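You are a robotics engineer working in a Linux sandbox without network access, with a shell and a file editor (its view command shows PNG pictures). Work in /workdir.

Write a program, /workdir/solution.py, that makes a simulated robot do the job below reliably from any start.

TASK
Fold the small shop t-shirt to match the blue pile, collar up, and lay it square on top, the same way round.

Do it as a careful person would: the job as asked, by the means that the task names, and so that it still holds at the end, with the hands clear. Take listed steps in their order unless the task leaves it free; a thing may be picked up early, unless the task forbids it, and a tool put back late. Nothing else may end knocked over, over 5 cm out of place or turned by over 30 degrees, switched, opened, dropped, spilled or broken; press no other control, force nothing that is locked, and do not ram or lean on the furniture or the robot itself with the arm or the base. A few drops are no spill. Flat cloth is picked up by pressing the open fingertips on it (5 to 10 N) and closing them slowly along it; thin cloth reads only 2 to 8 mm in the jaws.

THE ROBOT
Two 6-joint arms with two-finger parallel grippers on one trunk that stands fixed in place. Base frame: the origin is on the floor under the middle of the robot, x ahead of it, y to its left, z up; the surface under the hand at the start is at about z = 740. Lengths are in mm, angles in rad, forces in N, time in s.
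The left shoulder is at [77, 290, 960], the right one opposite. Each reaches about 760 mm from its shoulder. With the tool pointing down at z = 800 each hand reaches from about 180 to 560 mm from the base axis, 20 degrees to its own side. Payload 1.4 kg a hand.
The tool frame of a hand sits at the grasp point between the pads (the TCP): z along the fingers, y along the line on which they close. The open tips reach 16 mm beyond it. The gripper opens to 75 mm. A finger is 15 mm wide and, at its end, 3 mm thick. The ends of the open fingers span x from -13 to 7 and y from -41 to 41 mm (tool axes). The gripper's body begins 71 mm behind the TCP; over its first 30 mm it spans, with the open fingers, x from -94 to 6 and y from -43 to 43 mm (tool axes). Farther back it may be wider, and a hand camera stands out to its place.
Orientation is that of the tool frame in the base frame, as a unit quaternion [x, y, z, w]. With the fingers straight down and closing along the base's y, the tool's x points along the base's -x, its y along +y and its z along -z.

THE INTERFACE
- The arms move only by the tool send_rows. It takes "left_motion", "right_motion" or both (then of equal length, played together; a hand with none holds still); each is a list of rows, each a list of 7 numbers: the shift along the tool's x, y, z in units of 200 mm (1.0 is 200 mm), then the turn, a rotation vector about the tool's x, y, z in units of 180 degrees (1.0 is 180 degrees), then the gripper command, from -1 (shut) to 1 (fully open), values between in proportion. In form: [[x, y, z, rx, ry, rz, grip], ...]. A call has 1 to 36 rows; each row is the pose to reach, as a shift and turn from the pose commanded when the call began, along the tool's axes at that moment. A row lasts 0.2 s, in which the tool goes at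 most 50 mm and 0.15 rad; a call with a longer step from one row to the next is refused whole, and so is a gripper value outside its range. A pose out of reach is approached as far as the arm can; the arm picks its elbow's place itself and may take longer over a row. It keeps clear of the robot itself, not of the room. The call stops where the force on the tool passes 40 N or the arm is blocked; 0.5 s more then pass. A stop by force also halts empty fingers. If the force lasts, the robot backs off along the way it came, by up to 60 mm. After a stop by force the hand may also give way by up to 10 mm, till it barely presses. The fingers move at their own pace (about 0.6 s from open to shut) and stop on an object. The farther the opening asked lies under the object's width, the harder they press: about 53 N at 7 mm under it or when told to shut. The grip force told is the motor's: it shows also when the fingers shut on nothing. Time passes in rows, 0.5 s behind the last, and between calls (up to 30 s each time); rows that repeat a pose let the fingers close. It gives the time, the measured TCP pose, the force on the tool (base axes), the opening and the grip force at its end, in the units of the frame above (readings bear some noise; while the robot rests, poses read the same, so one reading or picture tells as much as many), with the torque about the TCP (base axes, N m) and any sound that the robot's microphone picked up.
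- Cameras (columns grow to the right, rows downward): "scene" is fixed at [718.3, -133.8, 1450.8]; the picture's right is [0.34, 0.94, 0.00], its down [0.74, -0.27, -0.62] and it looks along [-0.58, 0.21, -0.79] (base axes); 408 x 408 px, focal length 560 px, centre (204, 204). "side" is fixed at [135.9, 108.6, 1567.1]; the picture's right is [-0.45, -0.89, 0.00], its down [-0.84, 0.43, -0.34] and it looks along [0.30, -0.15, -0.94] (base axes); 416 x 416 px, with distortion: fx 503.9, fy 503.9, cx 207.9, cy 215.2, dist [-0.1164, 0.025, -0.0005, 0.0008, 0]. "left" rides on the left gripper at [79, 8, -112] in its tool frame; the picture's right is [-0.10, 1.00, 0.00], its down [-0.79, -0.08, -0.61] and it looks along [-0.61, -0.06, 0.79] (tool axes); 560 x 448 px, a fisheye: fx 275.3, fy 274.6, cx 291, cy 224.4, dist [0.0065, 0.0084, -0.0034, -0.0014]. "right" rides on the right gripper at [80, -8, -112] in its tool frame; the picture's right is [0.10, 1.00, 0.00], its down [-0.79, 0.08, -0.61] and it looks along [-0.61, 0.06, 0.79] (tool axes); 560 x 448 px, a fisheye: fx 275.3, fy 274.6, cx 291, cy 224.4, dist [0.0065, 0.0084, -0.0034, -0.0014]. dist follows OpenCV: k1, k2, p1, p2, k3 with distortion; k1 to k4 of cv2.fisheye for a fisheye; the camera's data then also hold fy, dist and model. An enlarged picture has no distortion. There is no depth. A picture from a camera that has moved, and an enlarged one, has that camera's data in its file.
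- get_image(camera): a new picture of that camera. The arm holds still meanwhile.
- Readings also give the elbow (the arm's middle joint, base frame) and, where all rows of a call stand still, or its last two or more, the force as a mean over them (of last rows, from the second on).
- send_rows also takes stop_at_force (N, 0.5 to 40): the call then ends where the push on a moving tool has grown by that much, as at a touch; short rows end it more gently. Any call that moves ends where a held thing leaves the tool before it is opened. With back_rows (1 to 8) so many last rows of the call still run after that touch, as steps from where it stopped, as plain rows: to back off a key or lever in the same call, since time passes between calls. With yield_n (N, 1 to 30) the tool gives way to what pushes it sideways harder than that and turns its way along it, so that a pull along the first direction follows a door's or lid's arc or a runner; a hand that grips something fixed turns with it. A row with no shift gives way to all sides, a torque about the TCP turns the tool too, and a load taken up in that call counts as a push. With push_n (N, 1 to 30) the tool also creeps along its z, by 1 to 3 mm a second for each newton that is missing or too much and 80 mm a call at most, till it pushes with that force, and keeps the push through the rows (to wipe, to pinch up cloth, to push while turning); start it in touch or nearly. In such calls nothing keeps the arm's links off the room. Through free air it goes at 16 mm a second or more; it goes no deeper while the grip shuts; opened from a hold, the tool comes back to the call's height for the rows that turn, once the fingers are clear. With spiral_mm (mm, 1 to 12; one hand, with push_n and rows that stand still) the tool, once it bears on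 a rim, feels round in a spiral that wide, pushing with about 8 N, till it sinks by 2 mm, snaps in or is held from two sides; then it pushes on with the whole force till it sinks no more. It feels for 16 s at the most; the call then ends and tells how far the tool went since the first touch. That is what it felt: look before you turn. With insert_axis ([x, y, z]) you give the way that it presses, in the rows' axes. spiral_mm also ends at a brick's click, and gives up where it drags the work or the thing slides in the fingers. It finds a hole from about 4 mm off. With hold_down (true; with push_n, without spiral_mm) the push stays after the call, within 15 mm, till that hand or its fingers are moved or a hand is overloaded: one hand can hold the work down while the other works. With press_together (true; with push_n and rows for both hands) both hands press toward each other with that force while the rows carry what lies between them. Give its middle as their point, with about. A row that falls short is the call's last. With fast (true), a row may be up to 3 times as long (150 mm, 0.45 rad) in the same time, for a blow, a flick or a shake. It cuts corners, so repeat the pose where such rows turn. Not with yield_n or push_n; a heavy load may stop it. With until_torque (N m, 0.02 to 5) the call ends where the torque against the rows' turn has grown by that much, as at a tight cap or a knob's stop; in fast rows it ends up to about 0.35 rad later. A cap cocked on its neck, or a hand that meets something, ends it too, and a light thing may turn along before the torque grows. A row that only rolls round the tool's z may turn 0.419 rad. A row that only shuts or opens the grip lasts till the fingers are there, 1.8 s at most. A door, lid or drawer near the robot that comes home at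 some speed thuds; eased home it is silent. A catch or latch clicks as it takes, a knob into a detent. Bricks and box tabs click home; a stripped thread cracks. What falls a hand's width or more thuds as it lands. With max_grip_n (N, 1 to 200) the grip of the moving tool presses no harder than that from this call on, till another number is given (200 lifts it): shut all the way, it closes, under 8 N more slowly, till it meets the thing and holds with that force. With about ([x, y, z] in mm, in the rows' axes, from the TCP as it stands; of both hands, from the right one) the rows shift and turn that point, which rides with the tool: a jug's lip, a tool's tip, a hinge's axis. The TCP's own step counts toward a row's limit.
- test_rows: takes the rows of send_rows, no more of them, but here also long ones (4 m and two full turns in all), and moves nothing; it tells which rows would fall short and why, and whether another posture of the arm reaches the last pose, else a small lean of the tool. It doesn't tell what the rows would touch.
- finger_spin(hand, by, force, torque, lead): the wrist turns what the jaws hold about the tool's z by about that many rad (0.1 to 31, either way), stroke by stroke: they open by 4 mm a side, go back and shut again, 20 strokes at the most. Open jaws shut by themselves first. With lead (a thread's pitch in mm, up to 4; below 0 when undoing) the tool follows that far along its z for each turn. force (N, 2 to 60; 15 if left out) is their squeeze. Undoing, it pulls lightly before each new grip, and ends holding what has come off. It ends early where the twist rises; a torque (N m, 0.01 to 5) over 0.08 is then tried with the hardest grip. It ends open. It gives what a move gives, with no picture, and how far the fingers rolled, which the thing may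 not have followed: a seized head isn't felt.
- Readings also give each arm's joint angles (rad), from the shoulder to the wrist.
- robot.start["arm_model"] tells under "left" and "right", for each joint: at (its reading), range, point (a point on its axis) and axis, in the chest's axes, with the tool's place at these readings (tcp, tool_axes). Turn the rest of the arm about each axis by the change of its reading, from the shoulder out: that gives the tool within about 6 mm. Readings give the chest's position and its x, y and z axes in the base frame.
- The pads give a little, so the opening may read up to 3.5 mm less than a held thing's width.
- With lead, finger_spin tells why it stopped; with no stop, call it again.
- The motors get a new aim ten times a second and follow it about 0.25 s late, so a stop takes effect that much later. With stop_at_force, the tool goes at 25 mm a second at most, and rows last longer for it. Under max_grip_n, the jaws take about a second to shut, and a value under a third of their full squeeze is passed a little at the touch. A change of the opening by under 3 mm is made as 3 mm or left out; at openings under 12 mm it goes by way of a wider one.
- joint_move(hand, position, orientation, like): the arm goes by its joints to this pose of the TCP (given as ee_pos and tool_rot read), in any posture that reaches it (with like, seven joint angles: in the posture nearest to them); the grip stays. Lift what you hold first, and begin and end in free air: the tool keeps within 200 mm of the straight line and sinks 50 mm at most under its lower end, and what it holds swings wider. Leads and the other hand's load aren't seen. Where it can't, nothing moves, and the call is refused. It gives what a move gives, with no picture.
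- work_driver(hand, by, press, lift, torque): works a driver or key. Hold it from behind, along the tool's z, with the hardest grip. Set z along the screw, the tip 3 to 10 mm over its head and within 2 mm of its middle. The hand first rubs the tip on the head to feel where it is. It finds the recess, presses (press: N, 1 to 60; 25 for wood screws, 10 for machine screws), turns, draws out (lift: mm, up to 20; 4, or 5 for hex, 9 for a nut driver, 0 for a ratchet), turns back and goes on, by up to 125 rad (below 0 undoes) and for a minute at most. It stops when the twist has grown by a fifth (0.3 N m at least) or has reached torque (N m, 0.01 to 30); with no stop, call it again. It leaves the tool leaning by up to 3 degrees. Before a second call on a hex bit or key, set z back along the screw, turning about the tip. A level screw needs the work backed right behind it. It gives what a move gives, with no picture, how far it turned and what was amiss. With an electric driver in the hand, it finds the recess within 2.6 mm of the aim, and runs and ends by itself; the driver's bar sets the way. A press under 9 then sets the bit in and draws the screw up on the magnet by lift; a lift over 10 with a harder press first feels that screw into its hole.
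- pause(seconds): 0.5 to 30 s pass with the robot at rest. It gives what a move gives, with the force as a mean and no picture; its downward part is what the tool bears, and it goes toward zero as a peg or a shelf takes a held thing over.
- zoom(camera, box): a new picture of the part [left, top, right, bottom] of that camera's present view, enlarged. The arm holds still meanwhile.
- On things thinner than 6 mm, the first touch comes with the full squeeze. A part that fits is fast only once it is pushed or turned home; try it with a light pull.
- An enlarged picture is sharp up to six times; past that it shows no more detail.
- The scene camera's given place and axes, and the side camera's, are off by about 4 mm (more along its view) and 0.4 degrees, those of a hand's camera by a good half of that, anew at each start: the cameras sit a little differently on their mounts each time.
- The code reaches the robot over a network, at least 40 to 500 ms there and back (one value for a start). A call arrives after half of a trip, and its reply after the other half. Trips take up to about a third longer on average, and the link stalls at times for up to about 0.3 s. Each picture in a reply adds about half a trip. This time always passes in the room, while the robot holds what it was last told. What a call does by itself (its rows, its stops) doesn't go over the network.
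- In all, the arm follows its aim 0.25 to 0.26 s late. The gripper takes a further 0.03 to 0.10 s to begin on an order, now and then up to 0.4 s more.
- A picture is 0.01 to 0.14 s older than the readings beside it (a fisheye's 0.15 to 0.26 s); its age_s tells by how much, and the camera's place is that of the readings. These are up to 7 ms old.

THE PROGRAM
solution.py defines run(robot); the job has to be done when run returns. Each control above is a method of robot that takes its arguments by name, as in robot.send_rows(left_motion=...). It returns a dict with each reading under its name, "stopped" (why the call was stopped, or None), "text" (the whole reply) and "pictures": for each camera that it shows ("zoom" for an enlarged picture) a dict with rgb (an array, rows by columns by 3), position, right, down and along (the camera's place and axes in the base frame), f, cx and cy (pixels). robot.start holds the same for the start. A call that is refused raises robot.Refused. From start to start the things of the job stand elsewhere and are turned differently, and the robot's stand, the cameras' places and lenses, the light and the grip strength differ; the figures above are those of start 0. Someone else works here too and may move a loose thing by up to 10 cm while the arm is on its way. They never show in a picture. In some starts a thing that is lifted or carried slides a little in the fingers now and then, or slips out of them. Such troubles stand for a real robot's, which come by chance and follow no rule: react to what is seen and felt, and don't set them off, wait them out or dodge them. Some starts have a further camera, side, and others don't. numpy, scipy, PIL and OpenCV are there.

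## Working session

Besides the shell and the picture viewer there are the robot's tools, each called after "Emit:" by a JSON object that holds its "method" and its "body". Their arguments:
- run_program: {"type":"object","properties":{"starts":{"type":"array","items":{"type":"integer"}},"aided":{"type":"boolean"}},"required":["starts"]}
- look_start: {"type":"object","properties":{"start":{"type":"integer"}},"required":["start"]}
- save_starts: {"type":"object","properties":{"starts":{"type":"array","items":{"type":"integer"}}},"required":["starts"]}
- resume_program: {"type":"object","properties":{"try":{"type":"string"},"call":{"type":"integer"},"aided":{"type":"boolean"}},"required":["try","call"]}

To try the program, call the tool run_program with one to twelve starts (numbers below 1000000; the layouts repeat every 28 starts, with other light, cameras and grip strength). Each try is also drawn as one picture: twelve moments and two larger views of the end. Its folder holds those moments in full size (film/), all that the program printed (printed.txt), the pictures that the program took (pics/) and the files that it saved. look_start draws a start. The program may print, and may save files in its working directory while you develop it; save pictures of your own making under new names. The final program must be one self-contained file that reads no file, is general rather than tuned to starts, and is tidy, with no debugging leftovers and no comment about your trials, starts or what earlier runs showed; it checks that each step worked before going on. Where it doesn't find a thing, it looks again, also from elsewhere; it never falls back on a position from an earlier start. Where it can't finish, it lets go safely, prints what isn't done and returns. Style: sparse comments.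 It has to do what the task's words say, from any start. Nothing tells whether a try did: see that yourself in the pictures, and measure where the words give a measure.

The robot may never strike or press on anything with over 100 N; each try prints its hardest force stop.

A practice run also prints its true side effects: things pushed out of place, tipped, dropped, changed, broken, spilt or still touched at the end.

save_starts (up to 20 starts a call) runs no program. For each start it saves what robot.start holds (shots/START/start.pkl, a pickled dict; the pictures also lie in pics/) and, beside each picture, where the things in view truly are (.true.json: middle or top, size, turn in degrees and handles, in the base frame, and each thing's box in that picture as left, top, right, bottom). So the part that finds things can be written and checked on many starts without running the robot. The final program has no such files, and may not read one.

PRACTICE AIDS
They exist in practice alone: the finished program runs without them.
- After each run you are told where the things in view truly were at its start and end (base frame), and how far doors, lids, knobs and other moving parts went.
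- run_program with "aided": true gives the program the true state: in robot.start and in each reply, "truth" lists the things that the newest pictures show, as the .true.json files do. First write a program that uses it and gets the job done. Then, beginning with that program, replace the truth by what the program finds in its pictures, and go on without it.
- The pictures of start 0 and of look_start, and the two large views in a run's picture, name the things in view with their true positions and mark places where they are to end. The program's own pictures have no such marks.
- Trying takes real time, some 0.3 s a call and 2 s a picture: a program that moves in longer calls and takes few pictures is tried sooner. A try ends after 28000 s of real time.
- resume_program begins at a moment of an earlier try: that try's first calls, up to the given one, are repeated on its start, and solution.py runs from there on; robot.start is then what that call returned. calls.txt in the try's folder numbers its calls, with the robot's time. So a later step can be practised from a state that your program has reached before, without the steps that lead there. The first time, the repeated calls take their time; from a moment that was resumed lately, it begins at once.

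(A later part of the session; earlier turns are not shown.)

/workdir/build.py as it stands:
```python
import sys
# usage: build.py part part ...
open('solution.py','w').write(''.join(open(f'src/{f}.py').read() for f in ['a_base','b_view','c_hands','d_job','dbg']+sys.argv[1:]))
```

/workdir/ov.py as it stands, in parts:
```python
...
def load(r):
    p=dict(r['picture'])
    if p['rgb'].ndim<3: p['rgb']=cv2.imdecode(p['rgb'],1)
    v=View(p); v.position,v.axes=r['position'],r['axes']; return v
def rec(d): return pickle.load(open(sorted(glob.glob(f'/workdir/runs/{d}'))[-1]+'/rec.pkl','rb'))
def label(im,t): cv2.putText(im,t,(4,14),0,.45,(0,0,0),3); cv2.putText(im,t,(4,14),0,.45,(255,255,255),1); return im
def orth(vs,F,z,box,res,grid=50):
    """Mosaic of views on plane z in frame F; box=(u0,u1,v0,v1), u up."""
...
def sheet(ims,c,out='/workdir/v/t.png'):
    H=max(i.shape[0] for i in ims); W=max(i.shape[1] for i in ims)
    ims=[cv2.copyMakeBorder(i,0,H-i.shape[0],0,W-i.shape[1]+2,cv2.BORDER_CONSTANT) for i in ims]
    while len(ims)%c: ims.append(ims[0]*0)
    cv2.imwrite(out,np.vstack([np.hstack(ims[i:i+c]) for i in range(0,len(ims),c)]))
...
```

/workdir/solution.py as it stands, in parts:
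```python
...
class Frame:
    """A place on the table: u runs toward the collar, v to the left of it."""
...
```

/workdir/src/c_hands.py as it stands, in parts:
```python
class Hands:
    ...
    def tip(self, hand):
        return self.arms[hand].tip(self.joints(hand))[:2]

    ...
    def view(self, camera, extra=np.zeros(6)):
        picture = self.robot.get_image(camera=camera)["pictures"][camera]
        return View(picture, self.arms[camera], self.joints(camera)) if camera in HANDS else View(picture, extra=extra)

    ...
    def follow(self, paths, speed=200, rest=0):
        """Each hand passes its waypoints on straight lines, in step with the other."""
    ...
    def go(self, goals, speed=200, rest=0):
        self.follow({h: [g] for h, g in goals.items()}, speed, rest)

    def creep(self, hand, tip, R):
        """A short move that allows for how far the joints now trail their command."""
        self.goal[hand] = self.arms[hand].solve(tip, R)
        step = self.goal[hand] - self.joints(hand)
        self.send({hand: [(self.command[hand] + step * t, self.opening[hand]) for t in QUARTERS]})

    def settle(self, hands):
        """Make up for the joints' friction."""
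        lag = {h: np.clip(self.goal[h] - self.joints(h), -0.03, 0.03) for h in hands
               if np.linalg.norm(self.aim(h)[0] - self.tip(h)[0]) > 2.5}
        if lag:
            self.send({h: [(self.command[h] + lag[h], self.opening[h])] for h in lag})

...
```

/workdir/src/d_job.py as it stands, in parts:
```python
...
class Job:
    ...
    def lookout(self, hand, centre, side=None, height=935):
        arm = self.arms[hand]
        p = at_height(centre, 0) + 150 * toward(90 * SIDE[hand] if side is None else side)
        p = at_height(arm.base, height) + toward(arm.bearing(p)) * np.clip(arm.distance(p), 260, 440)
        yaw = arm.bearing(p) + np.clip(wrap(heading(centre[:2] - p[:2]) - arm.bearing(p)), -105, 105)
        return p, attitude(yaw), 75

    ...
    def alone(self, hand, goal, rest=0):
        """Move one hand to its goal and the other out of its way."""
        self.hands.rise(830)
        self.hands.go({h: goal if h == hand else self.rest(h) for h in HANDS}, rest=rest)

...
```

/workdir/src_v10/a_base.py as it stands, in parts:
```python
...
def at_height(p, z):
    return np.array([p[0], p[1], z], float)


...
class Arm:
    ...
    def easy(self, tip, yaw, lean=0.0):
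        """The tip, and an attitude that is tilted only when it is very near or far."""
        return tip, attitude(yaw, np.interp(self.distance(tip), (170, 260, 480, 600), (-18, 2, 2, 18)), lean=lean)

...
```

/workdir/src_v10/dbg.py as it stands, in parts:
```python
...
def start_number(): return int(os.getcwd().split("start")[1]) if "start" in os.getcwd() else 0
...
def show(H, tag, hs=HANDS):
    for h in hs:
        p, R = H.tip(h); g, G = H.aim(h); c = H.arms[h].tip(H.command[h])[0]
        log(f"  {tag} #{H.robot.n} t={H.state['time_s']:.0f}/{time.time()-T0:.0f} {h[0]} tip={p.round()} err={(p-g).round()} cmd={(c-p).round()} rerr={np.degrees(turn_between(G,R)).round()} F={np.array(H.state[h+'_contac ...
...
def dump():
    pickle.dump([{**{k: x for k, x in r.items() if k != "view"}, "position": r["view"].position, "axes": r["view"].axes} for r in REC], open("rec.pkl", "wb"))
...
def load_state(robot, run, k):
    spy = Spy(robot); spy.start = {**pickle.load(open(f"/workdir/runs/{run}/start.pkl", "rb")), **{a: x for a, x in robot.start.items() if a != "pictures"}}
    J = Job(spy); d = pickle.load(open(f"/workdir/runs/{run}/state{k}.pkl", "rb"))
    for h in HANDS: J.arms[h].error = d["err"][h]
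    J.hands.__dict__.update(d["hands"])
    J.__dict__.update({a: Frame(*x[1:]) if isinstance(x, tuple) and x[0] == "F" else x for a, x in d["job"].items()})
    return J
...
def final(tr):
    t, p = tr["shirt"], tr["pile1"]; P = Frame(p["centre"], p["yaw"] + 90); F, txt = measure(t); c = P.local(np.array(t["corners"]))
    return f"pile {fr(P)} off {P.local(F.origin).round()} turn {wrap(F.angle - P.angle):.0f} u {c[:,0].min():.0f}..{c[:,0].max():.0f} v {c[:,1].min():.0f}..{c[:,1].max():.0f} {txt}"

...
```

View /workdir/v/t.png

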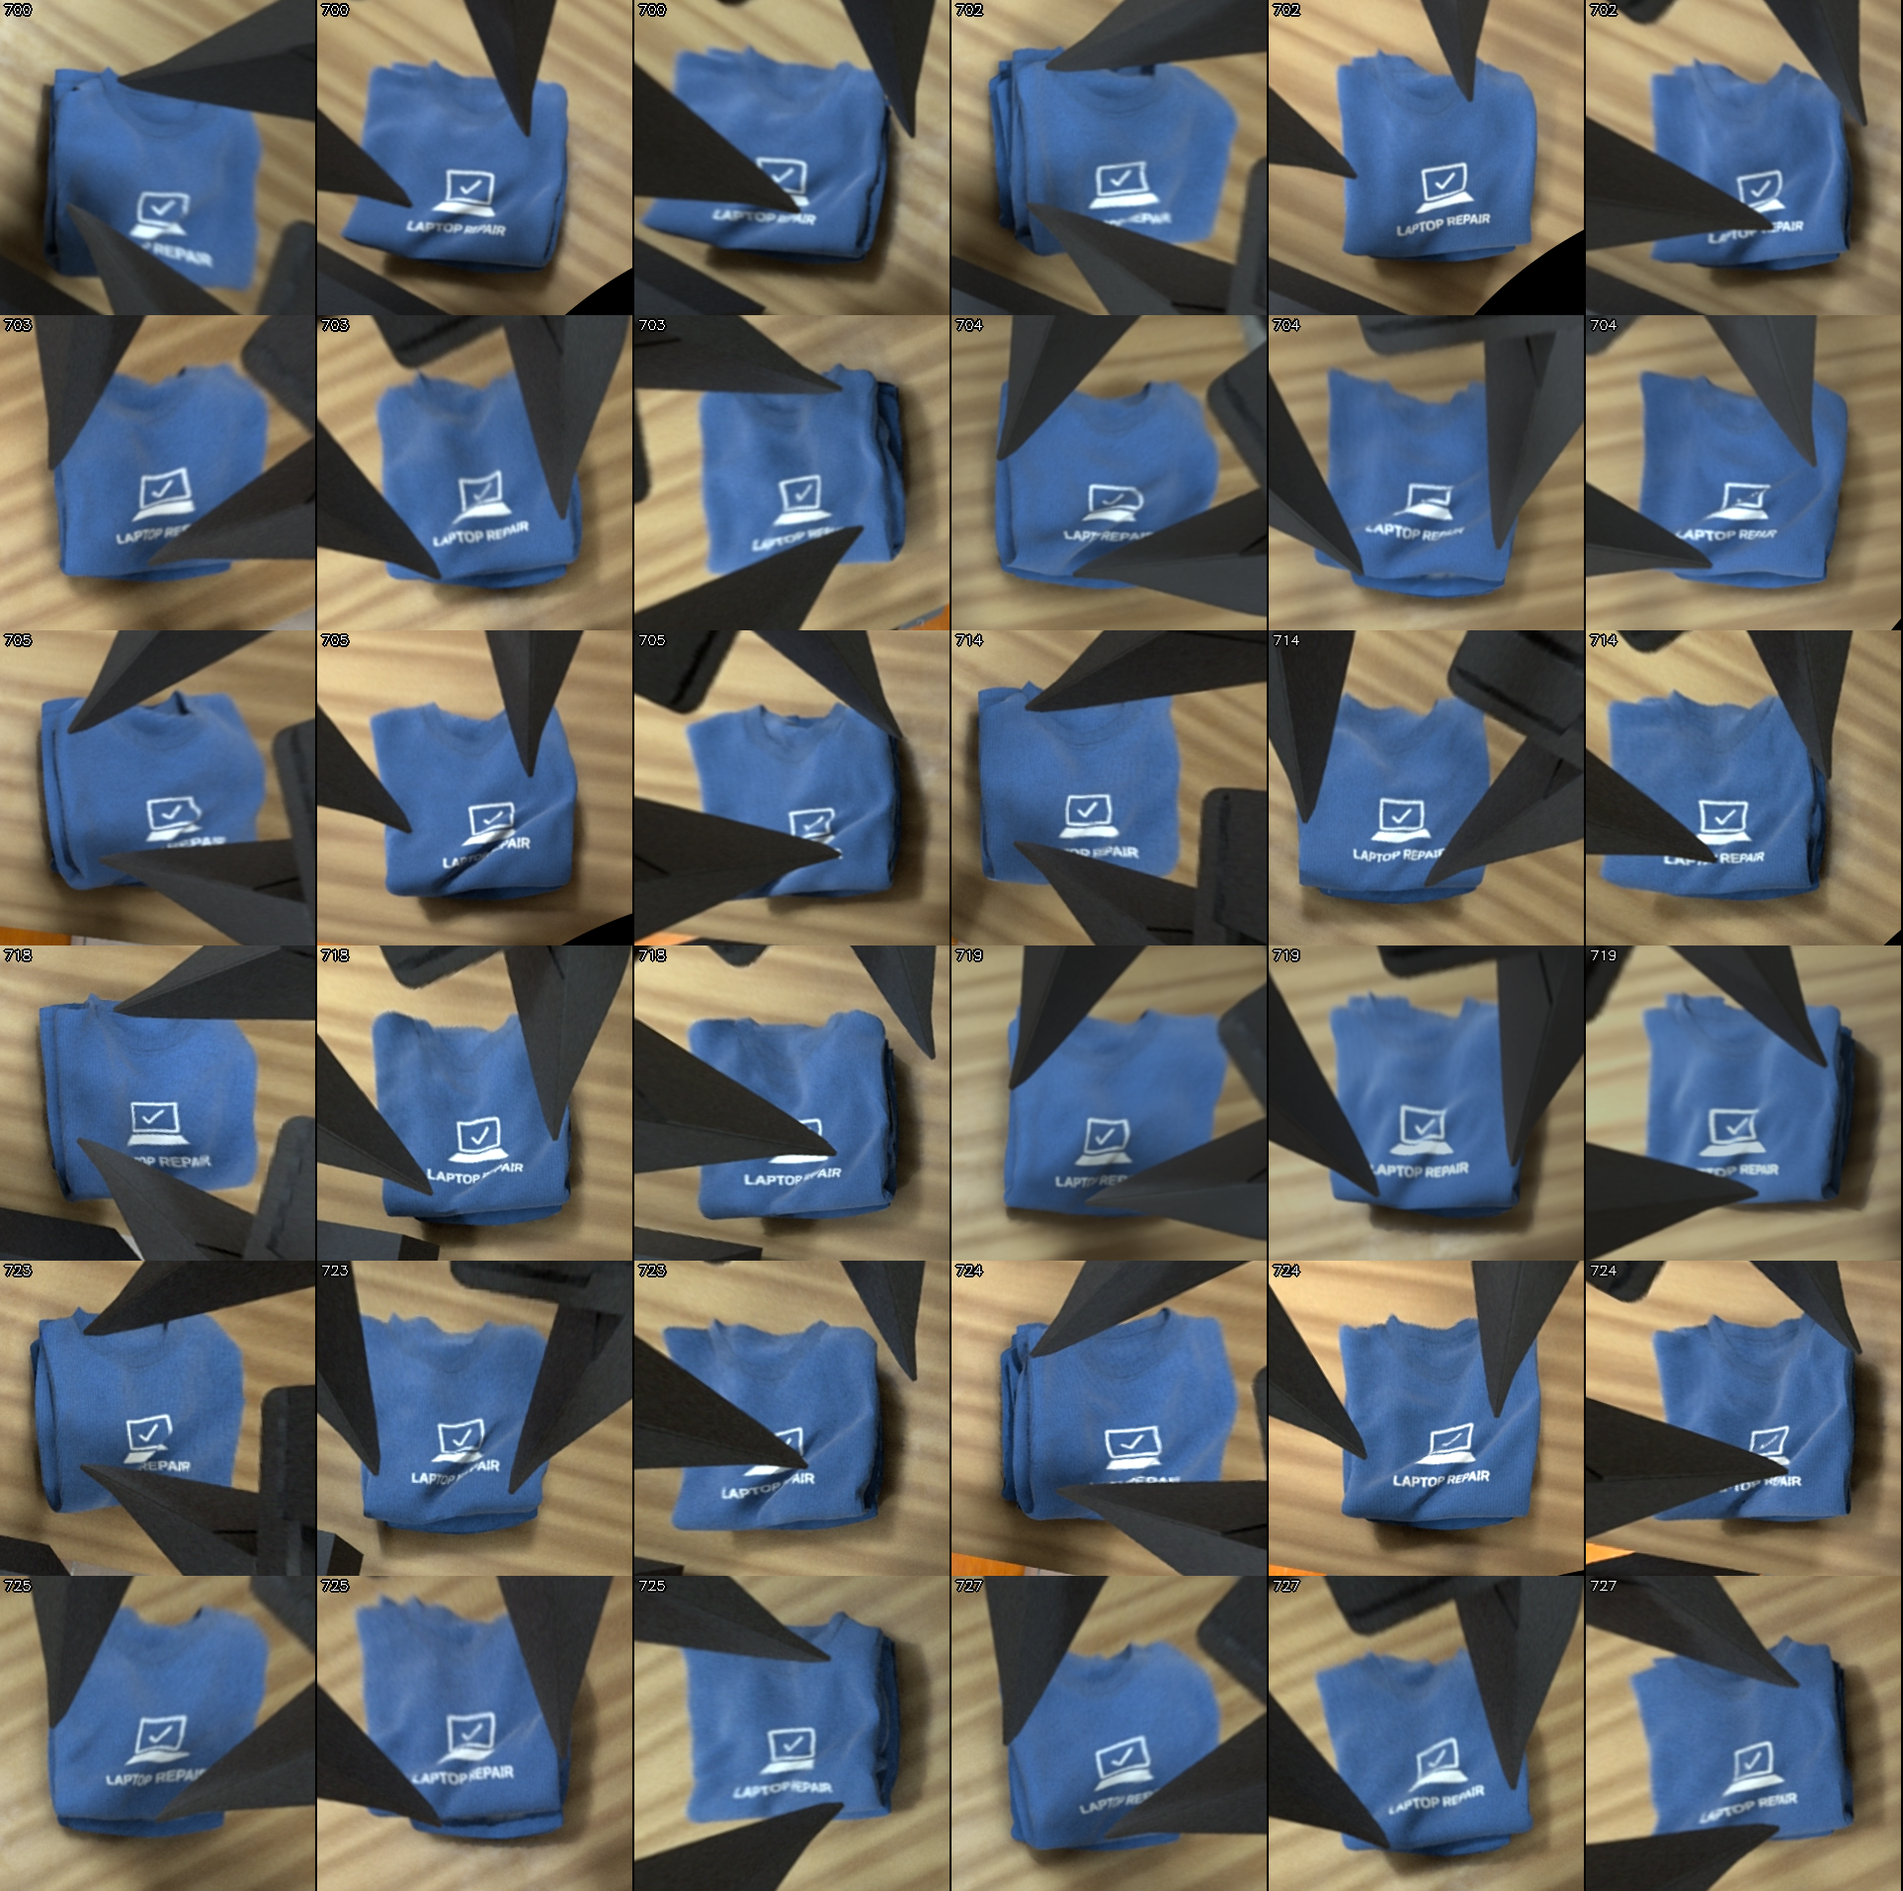

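View /workdir/runs/080_start705/film.png

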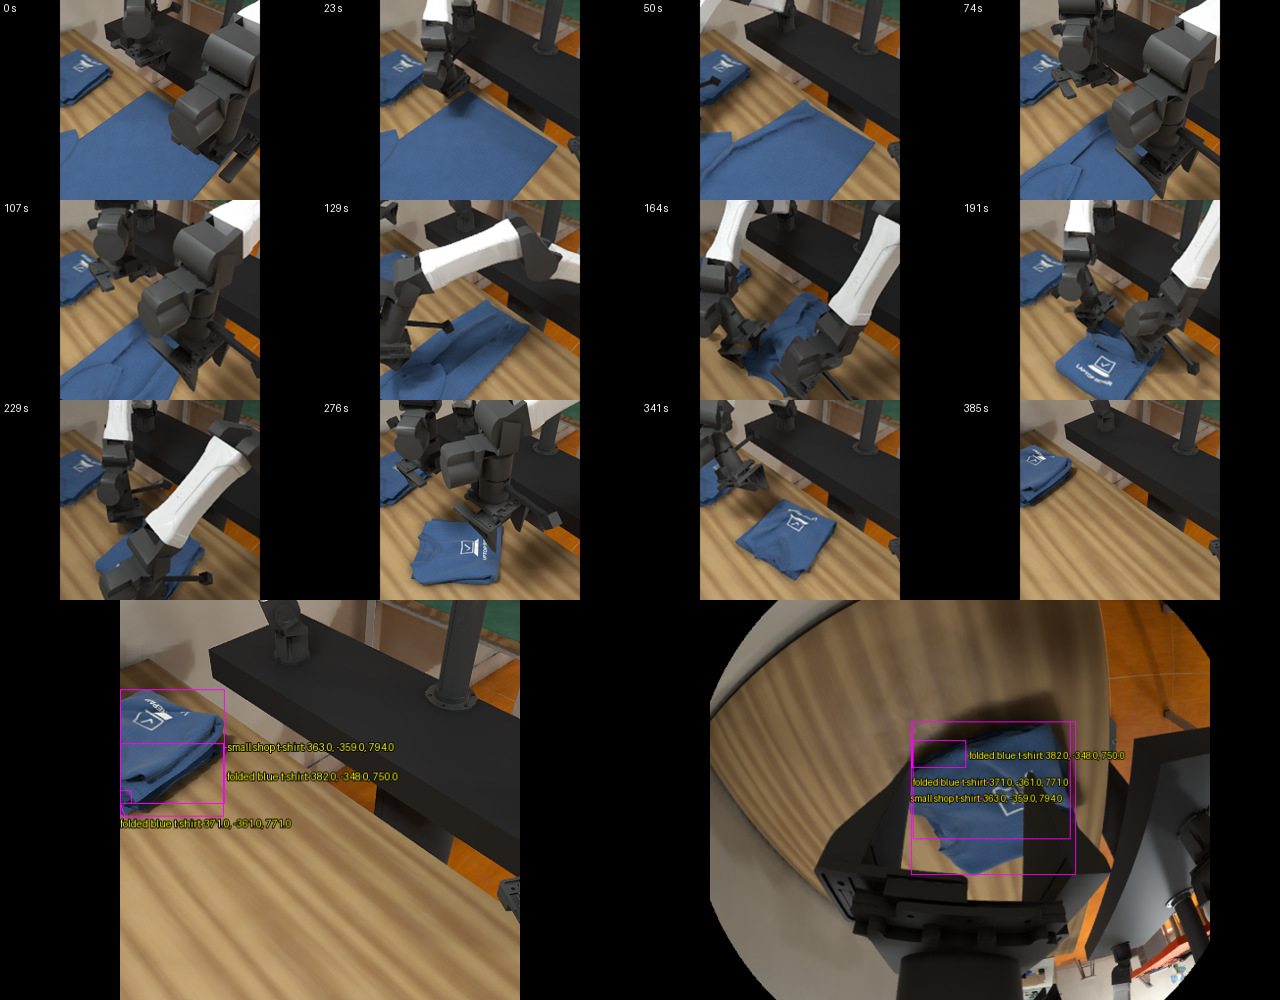

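```bash
cd /workdir && ls runs/080_start705 runs/080_start705/film; ls runs/080_start705/pics | tail -30; tail -40 runs/080_start705/calls.txt | cut -c1-150
```

```text
runs/080_start705:
calls.txt
film
film.png
pics
printed.txt
solution.py

runs/080_start705/film:
00_0s.png
01_23s.png
02_50s.png
03_74s.png
04_107s.png
05_129s.png
06_164s.png
07_191s.png
08_229s.png
09_276s.png
10_341s.png
11_385s.png
238_scene.json
238_scene.png
239_side.json
239_side.png
241_right.json
241_right.png
243_right.json
243_right.png
245_right.json
245_right.png
249_right.json
249_right.png
250_left.json
250_left.png
251_scene.json
251_scene.png
252_side.json
252_side.png
264_left.json
264_left.png
265_scene.json
265_scene.png
266_side.json
266_side.png
280_right.json
280_right.png
282_right.json
282_right.png
284_right.json
284_right.png
214 333.0 s get_image
215 335.8 s send_rows
216 335.9 s get_image
217 340.5 s send_rows
218 341.7 s send_rows
219 341.8 s get_image
220 341.9 s get_image
221 342.0 s get_image
222 342.2 s get_image
223 343.2 s send_rows
224 344.0 s send_rows
225 345.0 s send_rows
226 345.9 s send_rows
227 346.7 s send_rows
228 347.7 s send_rows
229 348.7 s send_rows
230 349.7 s send_rows
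231 351.2 s send_rows
232 352.2 s send_rows
233 354.4 s send_rows
234 354.5 s get_image
235 354.6 s get_image
236 354.7 s get_image
237 358.0 s send_rows
238 359.4 s send_rows
239 360.8 s send_rows
240 362.1 s send_rows
241 363.6 s send_rows
242 364.9 s send_rows
243 366.3 s send_rows
244 367.7 s send_rows
245 368.5 s send_rows
246 369.7 s send_rows
247 371.9 s send_rows
248 376.8 s send_rows
249 376.8 s get_image
250 382.2 s send_rows
251 382.2 s get_image
252 384.9 s send_rows
253 385.0 s get_image
```

```bash
cd /workdir && cat st.py; python3 st.py 078 end; grep -h -E "^-- 1[12] " runs/078_*/log.txt | cut -c1-40 | head -30; cat src/f2.py src/g3.py; cat base.txt
```

```text
# st.py RUN stage [starts]: overhead mosaics of a stage for all starts of a run
from ov import *
run,stage=sys.argv[1:3]; ims=[]; cols=4
for d in sorted(glob.glob(f'/workdir/runs/{run}_*')):
    n=d.split('start')[1]
    if sys.argv[3:] and n not in sys.argv[3:]: continue
    R=pickle.load(open(d+'/rec.pkl','rb')); name=os.path.basename(d)
    def of(tag): return [r for r in R if r['tag']==str(tag)]
    def hands(rs): return [load(r) for r in rs if r['cam'] in HANDS]
    try:
      if stage=='strip':
        im=orth(hands(of(5))[-2:],state(name,5)['shirt'],748,(-25,525,-140,140),1.0); cols=6
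      elif stage=='side':
        im=orth(hands(of(3))[-1:],state(name,3)['shirt'],748,(-25,525,-140,140),1.0); cols=6
      elif stage=='packet':
        im=orth(hands(of(9))[:2],state(name,7)['packet'],760,(-160,160,-150,150),.8)
      elif stage=='turned':
        im=orth(hands(of(9))[-2:],state(name,9)['packet'],760,(-160,160,-150,150),.8)
      elif stage[:3]=='end':
        p=R[-1]['truth']['pile1'] if 'pile1' in R[-1]['truth'] else None
        F=Frame(p['centre'],p['yaw']+90) if p else state(name,8)['pile']
        im=orth(hands(of(stage[3:] or 12)),F,795,(-170,170,-170,170),.85,0)
        cv2.rectangle(im,(int((170-107.5)/.85),int((170-122)/.85)),(int((170+107.5)/.85),int((170+122)/.85)),(0,255,255),1)
      else:
        tag,k=stage.split(':'); im=raw(of(tag)[int(k)],330)
    except Exception as e: print(n,repr(e)); im=np.zeros((50,50,3),np.uint8)
    ims.append(label(im,f'{n} L{int(n)%28} '+open(d+'/log.txt').readline().strip()[:40]))
sheet(ims,cols)
-- 11 call 246 t=390/2793 pics 79 shirt 
-- 11 call 264 t=380/2507 pics 79 shirt 
-- 12 call 270 t=392/2522 pics 82 shirt 
-- 11 call 260 t=417/2801 pics 79 shirt 
-- 12 call 266 t=432/2821 pics 82 shirt 
-- 11 call 258 t=400/2652 pics 79 shirt 
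-- 11 call 247 t=378/2582 pics 79 shirt 
-- 12 call 253 t=392/2599 pics 82 shirt 
-- 11 call 253 t=400/2734 pics 79 shirt 
-- 12 call 259 t=414/2755 pics 82 shirt 
-- 11 call 252 t=386/2656 pics 79 shirt 
-- 12 call 258 t=398/2672 pics 82 shirt 
-- 11 call 272 t=445/2927 pics 83 shirt 
-- 12 call 278 t=460/2944 pics 86 shirt 
-- 11 call 266 t=451/3035 pics 83 shirt 
-- 12 call 272 t=466/3048 pics 86 shirt 
-- 11 call 312 t=438/2850 pics 95 shirt 
-- 12 call 318 t=450/2871 pics 98 shirt 
-- 11 call 271 t=436/2873 pics 83 shirt 
-- 12 call 277 t=450/2897 pics 86 shirt 
-- 11 call 275 t=429/2800 pics 83 shirt 
-- 12 call 281 t=441/2812 pics 86 shirt 

def stroke(J, a, b, z, yaw=-45, lean=25):
    H, P, hand = J.hands, J.pile, "right"; arm = J.arms[hand]
    def pose(p, z): return (*arm.easy(P(*p, z), P.angle + yaw, lean), 0)
    H.follow({hand: [pose(a, 870), pose(a, z + 14)]}, 150); H.settle([hand])
    a, b = np.array(a), np.array(b)
    for t in (.25, .5, .75, 1):
        H.creep(hand, *pose(a + (b - a) * t, z)[:2]); show(H, "stroke", [hand])
    H.go({hand: pose(b, 870)})
def run(robot):
    z = (806, 799)[start_number() % 2]
    log("stroke", z)
    J = Job(Spy(robot)); play(J, 0, 11)
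    if TAG[0] != "11": return
    TAG[0] = "12"; J.pile_views(); log("   FINAL", final(J.hands.robot.truth)); log("-- 12 call", J.hands.robot.n); save_state(J, 12)
    stroke(J, (-15, -15), (-115, -115), z)
    TAG[0] = "13"; J.pile_views(); log("   FINAL", final(J.hands.robot.truth)); dump()

def run(robot):
    J = load_state(robot, "054_start559", 7); H = J.hands
    H.opening = dict.fromkeys(HANDS, 0)
    F = Frame(J.packet(116, 0), J.packet.angle - 180)
    def snap(tag):
        TAG[0] = tag; H.view("right"); H.view("scene"); show(H, tag); t = H.robot.truth.get("shirt"); log("   ", measure(t)[1])
    def both(u, out, z, lean, *w): return {h: (F(u, (80 + out) * SIDE[h], TABLE + z), sideways(h, F.angle, 30, lean), *w) for h in HANDS}
    def path(*points): return {h: [p[h] for p in points] for h in HANDS}
    H.command = {h: H.arms[h].solve(*both(55, 0, 18, 0)[h]) for h in HANDS}; H.goal = dict(H.command)
    v = variant()
    if v == 0:
        H.follow(path(both(55, 0, 18, 0, 30), both(55, 28, 75, 0), both(115, 5, 75, 10, 0), both(115, 5, 46, 10)), 120); snap("mid")
    if v == 1:
        H.follow(path(both(55, 0, 18, 0, 30), both(55, 28, 75, 0)), 120); snap("up")
    dump()
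61
```

View /workdir/v/t.png

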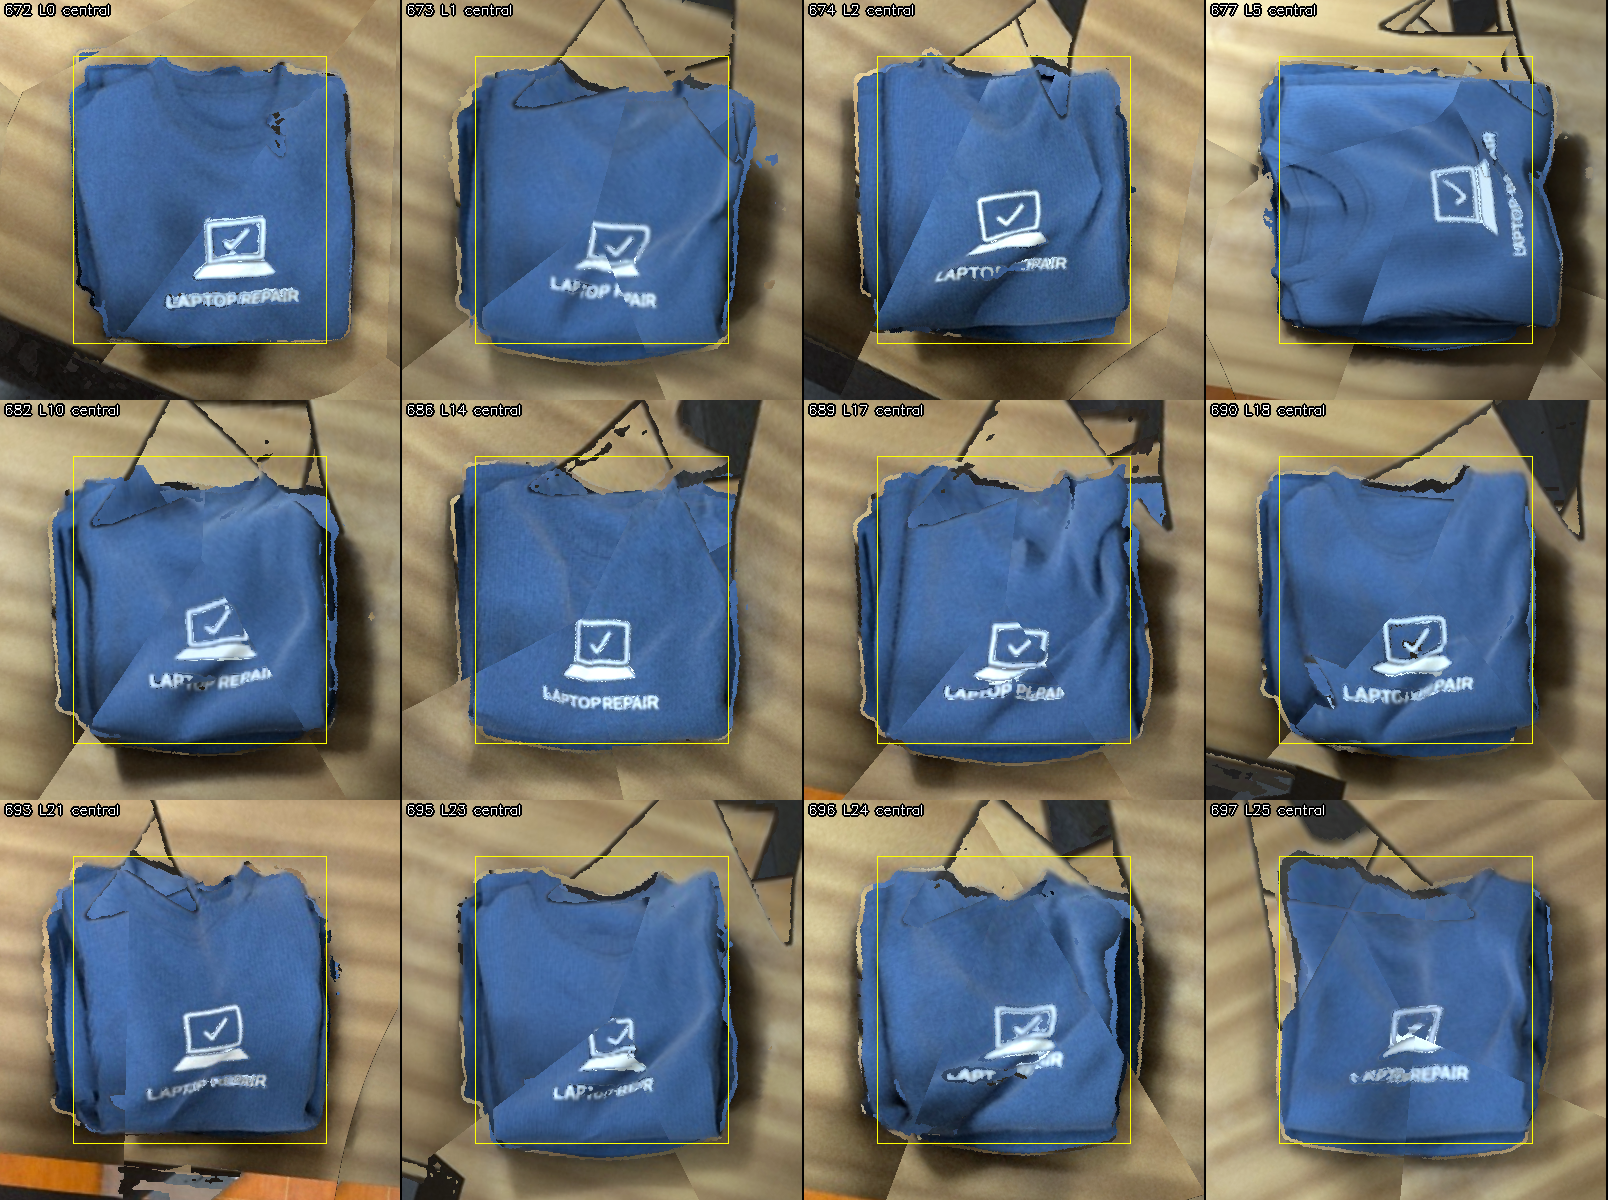

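```bash
cd /workdir && for f in $(grep -l "stroke" runs/*/log.txt); do echo $f $(head -1 $f); grep FINAL $f | sed -E 's/true.*size/size/; s/hem.*z /z /' | cut -c1-150; done | head -60; ls -la src/g*.py src/f*.py; cat src/g1.py src/g2.py
```

```text
runs/073_start645/log.txt stroke 799
   FINAL pile (424,-450)@20.0 off [-3.  5.] turn -1 u -112..126 v -106..116 size 205x222 neck [104.  -9.] z 795 top 820
   FINAL pile (424,-450)@20.0 off [-16.  -4.] turn -3 u -121..122 v -132..115 size 195x235 neck [101. -21.] z 794 top 825
runs/073_start647/log.txt stroke 799
   FINAL pile (462,-398)@-24.0 off [ 9. -7.] turn 1 u -95..114 v -111..102 size 206x209 neck [92. 23.] z 795 top 829
   FINAL pile (462,-398)@-24.0 off [ -3. -17.] turn 6 u -112..113 v -121..100 size 219x200 neck [ 78. -22.] z 792 top 832
runs/073_start648/log.txt stroke 806
   FINAL pile (469,-550)@-13.0 off [2. 1.] turn -11 u -119..129 v -135..116 size 214x215 neck [110. -11.] z 794 top 824
   FINAL pile (469,-550)@-13.0 off [-24. -16.] turn -5 u -135..115 v -150..99 size 198x223 neck [100. -57.] z 790 top 828
runs/073_start651/log.txt stroke 799
   FINAL pile (554,-400)@8.0 off [-3. -2.] turn 0 u -113..105 v -109..105 size 212x205 neck [113. -16.] z 795 top 821
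   FINAL pile (554,-400)@8.0 off [-44. -37.] turn 1 u -159..64 v -147..76 size 206x204 neck [108. -30.] z 787 top 817
runs/073_start652/log.txt stroke 806
   FINAL pile (442,-534)@2.0 off [ -5. -12.] turn -3 u -109..111 v -122..96 size 206x206 neck [105.  -7.] z 796 top 827
   FINAL pile (442,-534)@2.0 off [-17. -19.] turn -2 u -122..106 v -134..87 size 208x209 neck [106. -14.] z 795 top 824
runs/073_start656/log.txt stroke 806
   FINAL pile (414,-452)@2.0 off [-1. -2.] turn -2 u -111..113 v -118..105 size 210x213 neck [108.  -3.] z 795 top 830
   FINAL pile (414,-452)@2.0 off [-2. -2.] turn -3 u -111..113 v -118..105 size 210x213 neck [109.  -3.] z 794 top 825
runs/073_start657/log.txt stroke 799
   FINAL pile (482,-499)@2.0 off [-7.  2.] turn -0 u -115..108 v -111..114 size 214x218 neck [103. -17.] z 794 top 821
   FINAL pile (482,-499)@2.0 off [-20.  -8.] turn 0 u -128..105 v -129..114 size 211x223 neck [104. -29.] z 794 top 818
runs/073_start659/log.txt stroke 799
   FINAL pile (416,-400)@-24.0 off [5. 2.] turn -1 u -105..127 v -101..105 size 215x203 neck [109.  -2.] z 794 top 822
   FINAL pile (416,-400)@-24.0 off [-2. -4.] turn -1 u -111..126 v -113..100 size 216x207 neck [111.  -7.] z 794 top 821
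runs/073_start660/log.txt stroke 806
   FINAL pile (440,-367)@-8.0 off [ -6. -23.] turn 3 u -111..112 v -124..85 size 209x200 neck [102.   4.] z 793 top 830
   FINAL pile (440,-367)@-8.0 off [ -7. -24.] turn 3 u -112..112 v -126..85 size 206x202 neck [102.   4.] z 793 top 832
runs/073_start663/log.txt stroke 799
   FINAL pile (534,-435)@-18.0 off [  4. -12.] turn -5 u -111..123 v -132..98 size 214x215 neck [114.  -5.] z 792 top 814
   FINAL pile (534,-435)@-18.0 off [ -6. -26.] turn 3 u -118..107 v -132..88 size 219x210 neck [ 86. -51.] z 786 top 828
runs/073_start669/log.txt stroke 799
   FINAL pile (496,-419)@-28.0 off [-7.  6.] turn 1 u -115..96 v -100..116 size 188x199 neck [104.  -8.] z 797 top 830
   FINAL pile (496,-419)@-28.0 off [-37. -37.] turn 3 u -146..52 v -146..83 size 173x215 neck [ 94. -23.] z 793 top 826
runs/073_start671/log.txt stroke 799
   FINAL pile (510,-421)@-25.0 off [-18.  74.] turn -3 u -190..90 v -122..278 size 144x391 neck [104. -53.] z 776 top 818
   FINAL pile (510,-421)@-25.0 off [-23.  68.] turn -7 u -190..73 v -123..278 size 139x397 neck [110. -42.] z 775 top 815
-rw-r--r-- 1 agent agent   62 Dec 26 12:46 src/f1.py
-rw-r--r-- 1 agent agent  844 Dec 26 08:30 src/f2.py
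-rw-r--r-- 1 agent agent 1144 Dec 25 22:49 src/g1.py
-rw-r--r-- 1 agent agent  966 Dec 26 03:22 src/g2.py
-rw-r--r-- 1 agent agent  906 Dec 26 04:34 src/g3.py
-rw-r--r-- 1 agent agent 4587 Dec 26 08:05 src/g4.py

def run(robot):
    J = load_state(robot, "033_start375", 5); H = J.hands; var = variant(); log("variant", var)
    force, W, inset, mode = [(4, 40, 32, 0), (6, 0, 32, 1)][var]
    J.find_packet()
    for k in range(3):
        K = J.packet; by = 68; c = K(0, 0); shift = np.array([12, -15, 0.])
        a0 = min(K.angle + heading((J.size / 2 - inset) * [i, j]) + np.arange(-4, 5) * 0 for i, j in [(1, 1)])[0] if 0 else 90 - by / 2
        d = np.abs(toward(a0 - K.angle)[:2]); r = min((J.size / 2 - inset) / d); log("r", r)
        def pose(h, t, z):
            a = a0 + by * t; p = at_height(c + shift * t + SIDE[h] * (r + 5 * min(1, 3 * t)) * toward(a), z)
            if mode == 0: return p, attitude(a - 90 - 70 * SIDE[h], 22)
            return p, attitude(a - 90, 5, lean=-15 * SIDE[h])
        H.rise(HANDS, 850)
        H.follow({h: [(*pose(h, 0, 850), W), pose(h, 0, 768)] for h in HANDS}); H.settle(HANDS, rounds=1)
        H.press(HANDS, force, 12)
        H.slide({h: [pose(h, t, 745) for t in np.arange(1, 6) / 5] for h in HANDS}, force)
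        J.packet = Frame(c + shift, K.angle + by - 10)
        J.find_packet()
    dump()

def run(robot):
    J = load_state(robot, "043_start509", 6); H = J.hands
    H.command = {h: H.joints(h) for h in HANDS}; H.goal = dict(H.command); H.opening = dict.fromkeys(HANDS, 0)
    F = Frame((294, 49), 7.5)
    def snap(tag):
        TAG[0] = tag; H.view("left"); H.view("scene"); show(H, tag); t = H.robot.truth.get("shirt"); log("   ", measure(t)[1])
    def both(u, out, z, lean, *w): return {h: (F(u, (71 + out) * SIDE[h], TABLE + z), sideways(h, F.angle, 30, lean), *w) for h in HANDS}
    def path(*points): return {h: [p[h] for p in points] for h in HANDS}
    z, lean, out = [(38, 10, 5), (46, 10, 5), (36, -5, 0)][variant() % 3]
    H.follow(path(both(55, 0, 18, 0, 30), both(55, 28, 75, 0), both(115, out, 75, lean, 0), both(115, out, z, lean)), 120); H.settle(HANDS); snap("mid")
    H.follow(path(both(20, out, z, lean), both(-15, out + 10, z + 3, 0)), 120); snap("swept")
    H.follow(path(both(-15, 50, 110, -10)), 120); snap("up")
    dump()
```

```bash
cd /workdir && cat > src/g5.py <<'EOF'

def run(robot):
    J = load_state(robot, f"078_start{start_number()}", 12); H = J.hands; hand = "right"; arm = J.arms[hand]; P = J.pile
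    def snap(tag):
        TAG[0] = tag
        J.alone(hand, J.lookout(hand, P(0, 0), 180, 930), rest=1); H.view(hand)
        log(tag, final(H.robot.truth))
    def pat(u, v, z=792, w=40, drag=(0, 0)):
        def pose(z, t=0): return (*arm.easy(P(u + drag[0] * t, v + drag[1] * t, z), P.angle + 25), w)
        H.follow({hand: [pose(850), pose(828)]}); H.settle([hand])
        H.creep(hand, *pose(z + 8)[:2]); H.creep(hand, *pose(z)[:2]); show(H, "pat", [hand])
        if any(drag): H.creep(hand, *pose(z, 1)[:2]); show(H, "drag", [hand])
        p = H.tip(hand)[0]
        H.creep(hand, at_height(p, 830), pose(z)[1]); H.go({hand: (at_height(p, 850), pose(z)[1])})
    snap("a")
    for u, v in ((-72, 15), (-48, -20), (-22, -55)): pat(u, v)
    snap("b")
    pat(10, -10, 796, 70, (12, 0))
    snap("c")
    dump()
EOF
python3 build.py g5; grep -h "^-- 12" runs/078_start{674,682,696}/log.txt | cut -c1-30; tail -n1 runs/078_start{674,682,696}/calls.txt
```

```text
-- 12 call 266 t=432/2821 pics
-- 12 call 253 t=392/2599 pics
-- 12 call 277 t=450/2897 pics
==> runs/078_start674/calls.txt <==
266 432.5 s get_image

==> runs/078_start682/calls.txt <==
253 391.6 s get_image

==> runs/078_start696/calls.txt <==
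277 450.2 s get_image
```

Emit:
{"method": "resume_program", "body": {"try": "078_start674", "call": 266, "aided": true}}

```text
start 674: the program ran to its end; ended at 475 s after 31 calls; force stops 0; side effects: none; picture: runs/081_start674/film.png
truly, at the start (base frame, mm): small shop t-shirt middle [491.0, 86.0, 742.0], its own corners (two of the hem, then the upper outer ends) [[321.0, -181.0, 742.0], [182.0, 156.0, 743.0], [504.0, 389.0, 743.0], [714.0, -119.0, 743.0]], the middle of its top edge [698.0, 172.0, 742.0], 100% lying open; folded blue t-shirt middle [336.0, -332.0, 771.0], turned -64.0 degrees; folded blue t-shirt middle [343.0, -324.0, 750.0], turned -67.0 degrees
truly, at the end (base frame, mm): small shop t-shirt middle [336.0, -327.0, 794.0], its own corners (two of the hem, then the upper outer ends) [[406.0, -241.0, 791.0], [435.0, -326.0, 787.0], [381.0, -308.0, 786.0], [354.0, -355.0, 791.0]], the middle of its top edge [440.0, -281.0, 787.0], 27% lying open; folded blue t-shirt middle [336.0, -332.0, 771.0], turned -64.0 degrees; folded blue t-shirt middle [343.0, -324.0, 750.0], turned -67.0 degrees
```

Emit:
{"method": "resume_program", "body": {"try": "078_start682", "call": 253, "aided": true}}

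```text
start 682: the program ran to its end; ended at 432 s after 31 calls; force stops 0; side effects: none; picture: runs/082_start682/film.png
truly, at the start (base frame, mm): small shop t-shirt middle [530.0, 65.0, 742.0], its own corners (two of the hem, then the upper outer ends) [[292.0, -145.0, 742.0], [252.0, 218.0, 743.0], [626.0, 352.0, 743.0], [686.0, -194.0, 743.0]], the middle of its top edge [753.0, 90.0, 742.0], 100% lying open
truly, at the end (base frame, mm): small shop t-shirt middle [406.0, -421.0, 795.0], its own corners (two of the hem, then the upper outer ends) [[505.0, -376.0, 795.0], [477.0, -437.0, 783.0], [445.0, -449.0, 797.0], [441.0, -443.0, 807.0]], the middle of its top edge [515.0, -390.0, 789.0], 26% lying open; folded blue t-shirt middle [411.0, -412.0, 771.0], turned -79.0 degrees; folded blue t-shirt middle [422.0, -399.0, 750.0], turned -81.0 degrees
```

```bash
cd /workdir && cp final_080.py solution.py; cat runs/081_start674/log.txt runs/082_start682/log.txt | grep -v creep | sed -E 's/true.*size/size/; s/hem.*z /z /' | cut -c1-170; python3 - <<'EOF'
from ov import *
ims=[]
for d in ('081_start674','082_start682'):
    R=rec(d)
    for r in R:
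        p=r['truth']['pile1']; F=Frame(p['centre'],p['yaw']+90)
        ims.append(label(orth([load(r)],F,800,(-165,165,-165,165),.75,0),d+' '+r['tag']))
sheet(ims,3)
EOF
```

```text
a pile (336,-332)@26.0 off [4. 7.] turn 5 u -109..109 v -104..117 size 207x202 neck [111. -16.] z 795 top 821
  pat #6 t=441/1229 r tip=[ 263. -352.  791.] err=[ 1.  0. -1.] cmd=[-3. -3. -4.] rerr=[-0. -0. -0.] F=[1. 0. 2.] w=40.2
  pat #12 t=449/1250 r tip=[ 300. -374.  791.] err=[ 2. -0. -1.] cmd=[-4.  2. -6.] rerr=[ 0. -0.  0.] F=[ 1. -1.  2.] w=40.2
  pat #18 t=457/1271 r tip=[ 337. -397.  792.] err=[ 1. -1.  0.] cmd=[-4.  2. -8.] rerr=[ 0. -0.  0.] F=[ 2. -1.  2.] w=40.3
b pile (336,-332)@26.0 off [4. 7.] turn 5 u -110..109 v -103..117 size 209x202 neck [111. -16.] z 794 top 821
  pat #26 t=468/1299 r tip=[ 347. -341.  797.] err=[1. 0. 1.] cmd=[-5.  3. -9.] rerr=[ 0. -0. -0.] F=[ 2. -0.  3.] w=70.9
  drag #27 t=470/1310 r tip=[ 347. -338.  790.] err=[-10.  -1.  -6.] cmd=[ 6.  4. -3.] rerr=[0. 1. 0.] F=[-6. -2.  1.] w=68.0
c pile (336,-332)@26.0 off [5. 7.] turn 5 u -110..109 v -103..117 size 209x201 neck [110. -17.] z 794 top 818
a pile (411,-412)@11.0 off [-1. -4.] turn 2 u -108..107 v -109..94 size 213x195 neck [106.   1.] z 796 top 825
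  pat #6 t=401/1280 r tip=[ 329. -410.  793.] err=[ 2. -0.  1.] cmd=[-5.  4. -9.] rerr=[ 0. -0.  0.] F=[-1.  0.  5.] w=39.8
  pat #12 t=408/1303 r tip=[ 354. -440.  792.] err=[-2.  0. -0.] cmd=[-1. -1. -8.] rerr=[-0.  0. -0.] F=[-2.  2.  4.] w=39.8
  pat #18 t=416/1330 r tip=[ 386. -473.  793.] err=[-1. -2.  1.] cmd=[ -3.   3. -12.] rerr=[-0.  0.  0.] F=[-2.  1.  4.] w=39.8
b pile (411,-412)@11.0 off [-1. -4.] turn 2 u -109..106 v -109..95 size 213x195 neck [107.   0.] z 795 top 822
  pat #26 t=426/1366 r tip=[ 416. -423.  799.] err=[ 4. -1.  3.] cmd=[ -8.   6. -14.] rerr=[-0. -1.  1.] F=[ 0. -1.  4.] w=68.6
  drag #27 t=427/1377 r tip=[ 418. -423.  795.] err=[-6. -3. -1.] cmd=[ -2.   9. -13.] rerr=[-1.  0. -0.] F=[-5.  0.  5.] w=68.6
c pile (411,-412)@11.0 off [-3. -6.] turn 2 u -112..106 v -109..95 size 212x197 neck [110.   5.] z 795 top 822
```

View /workdir/v/t.png

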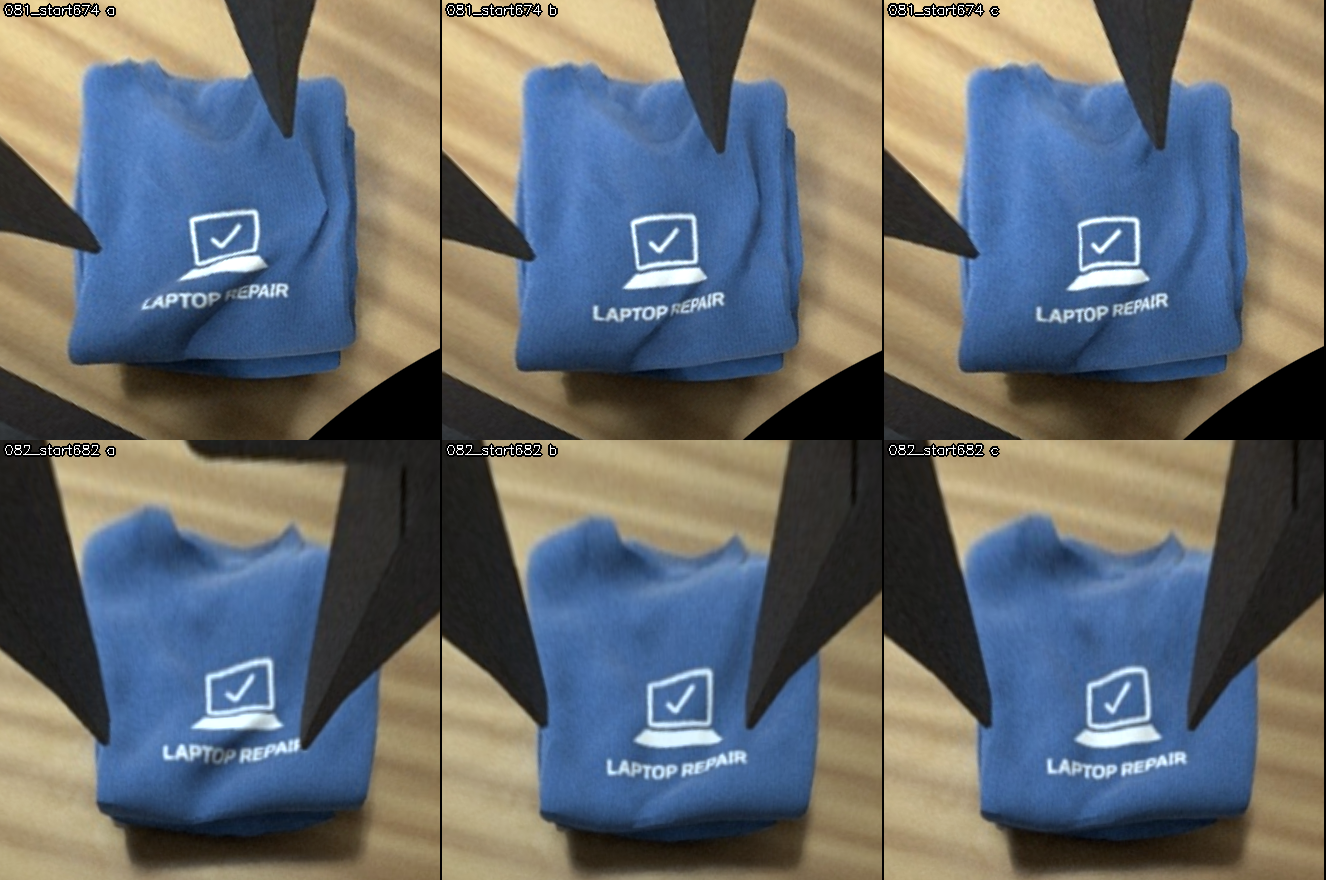

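```bash
cd /workdir && cat > src/g6.py <<'EOF'

def run(robot):
    J = load_state(robot, f"078_start{start_number()}", 12); H = J.hands; hand = "right"; arm = J.arms[hand]; P = J.pile
    def snap(tag):
        TAG[0] = tag
        J.alone(hand, J.lookout(hand, P(0, 0), 180, 930), rest=1); H.view(hand)
        log(tag, final(H.robot.truth))
    def pat(spots, z=786, w=44):
        first = True
        for u, v in spots:
            def pose(z): return (*arm.easy(P(u, v, z), P.angle), w)
            H.follow({hand: [pose(860)] * first + [pose(836), pose(z)]}, 150); show(H, "pat", [hand]); first = False
            H.follow({hand: [pose(840)]}, 150); show(H, "   up", [hand])
    pat([(-76, 45), (-76, -45), (-38, -45), (-38, 45)])
    snap("b")
    pat([(5, 45), (5, -45), (55, -45), (55, 45)])
    snap("c")
    dump()
EOF
python3 build.py g6
```

```text
(no output)
```

Emit:
{"method": "resume_program", "body": {"try": "078_start674", "call": 266, "aided": true}}

```text
start 674: the program ran to its end; ended at 469 s after 20 calls; force stops 0; side effects: none; picture: runs/083_start674/film.png
truly, at the start (base frame, mm): small shop t-shirt middle [491.0, 86.0, 742.0], its own corners (two of the hem, then the upper outer ends) [[321.0, -181.0, 742.0], [182.0, 156.0, 743.0], [504.0, 389.0, 743.0], [714.0, -119.0, 743.0]], the middle of its top edge [698.0, 172.0, 742.0], 100% lying open; folded blue t-shirt middle [336.0, -332.0, 771.0], turned -64.0 degrees; folded blue t-shirt middle [343.0, -324.0, 750.0], turned -67.0 degrees
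truly, at the end (base frame, mm): small shop t-shirt middle [337.0, -327.0, 793.0], its own corners (two of the hem, then the upper outer ends) [[406.0, -240.0, 791.0], [436.0, -327.0, 786.0], [382.0, -308.0, 786.0], [358.0, -355.0, 791.0]], the middle of its top edge [441.0, -280.0, 787.0], 27% lying open; folded blue t-shirt middle [336.0, -332.0, 771.0], turned -64.0 degrees; folded blue t-shirt middle [343.0, -324.0, 750.0], turned -67.0 degrees
```

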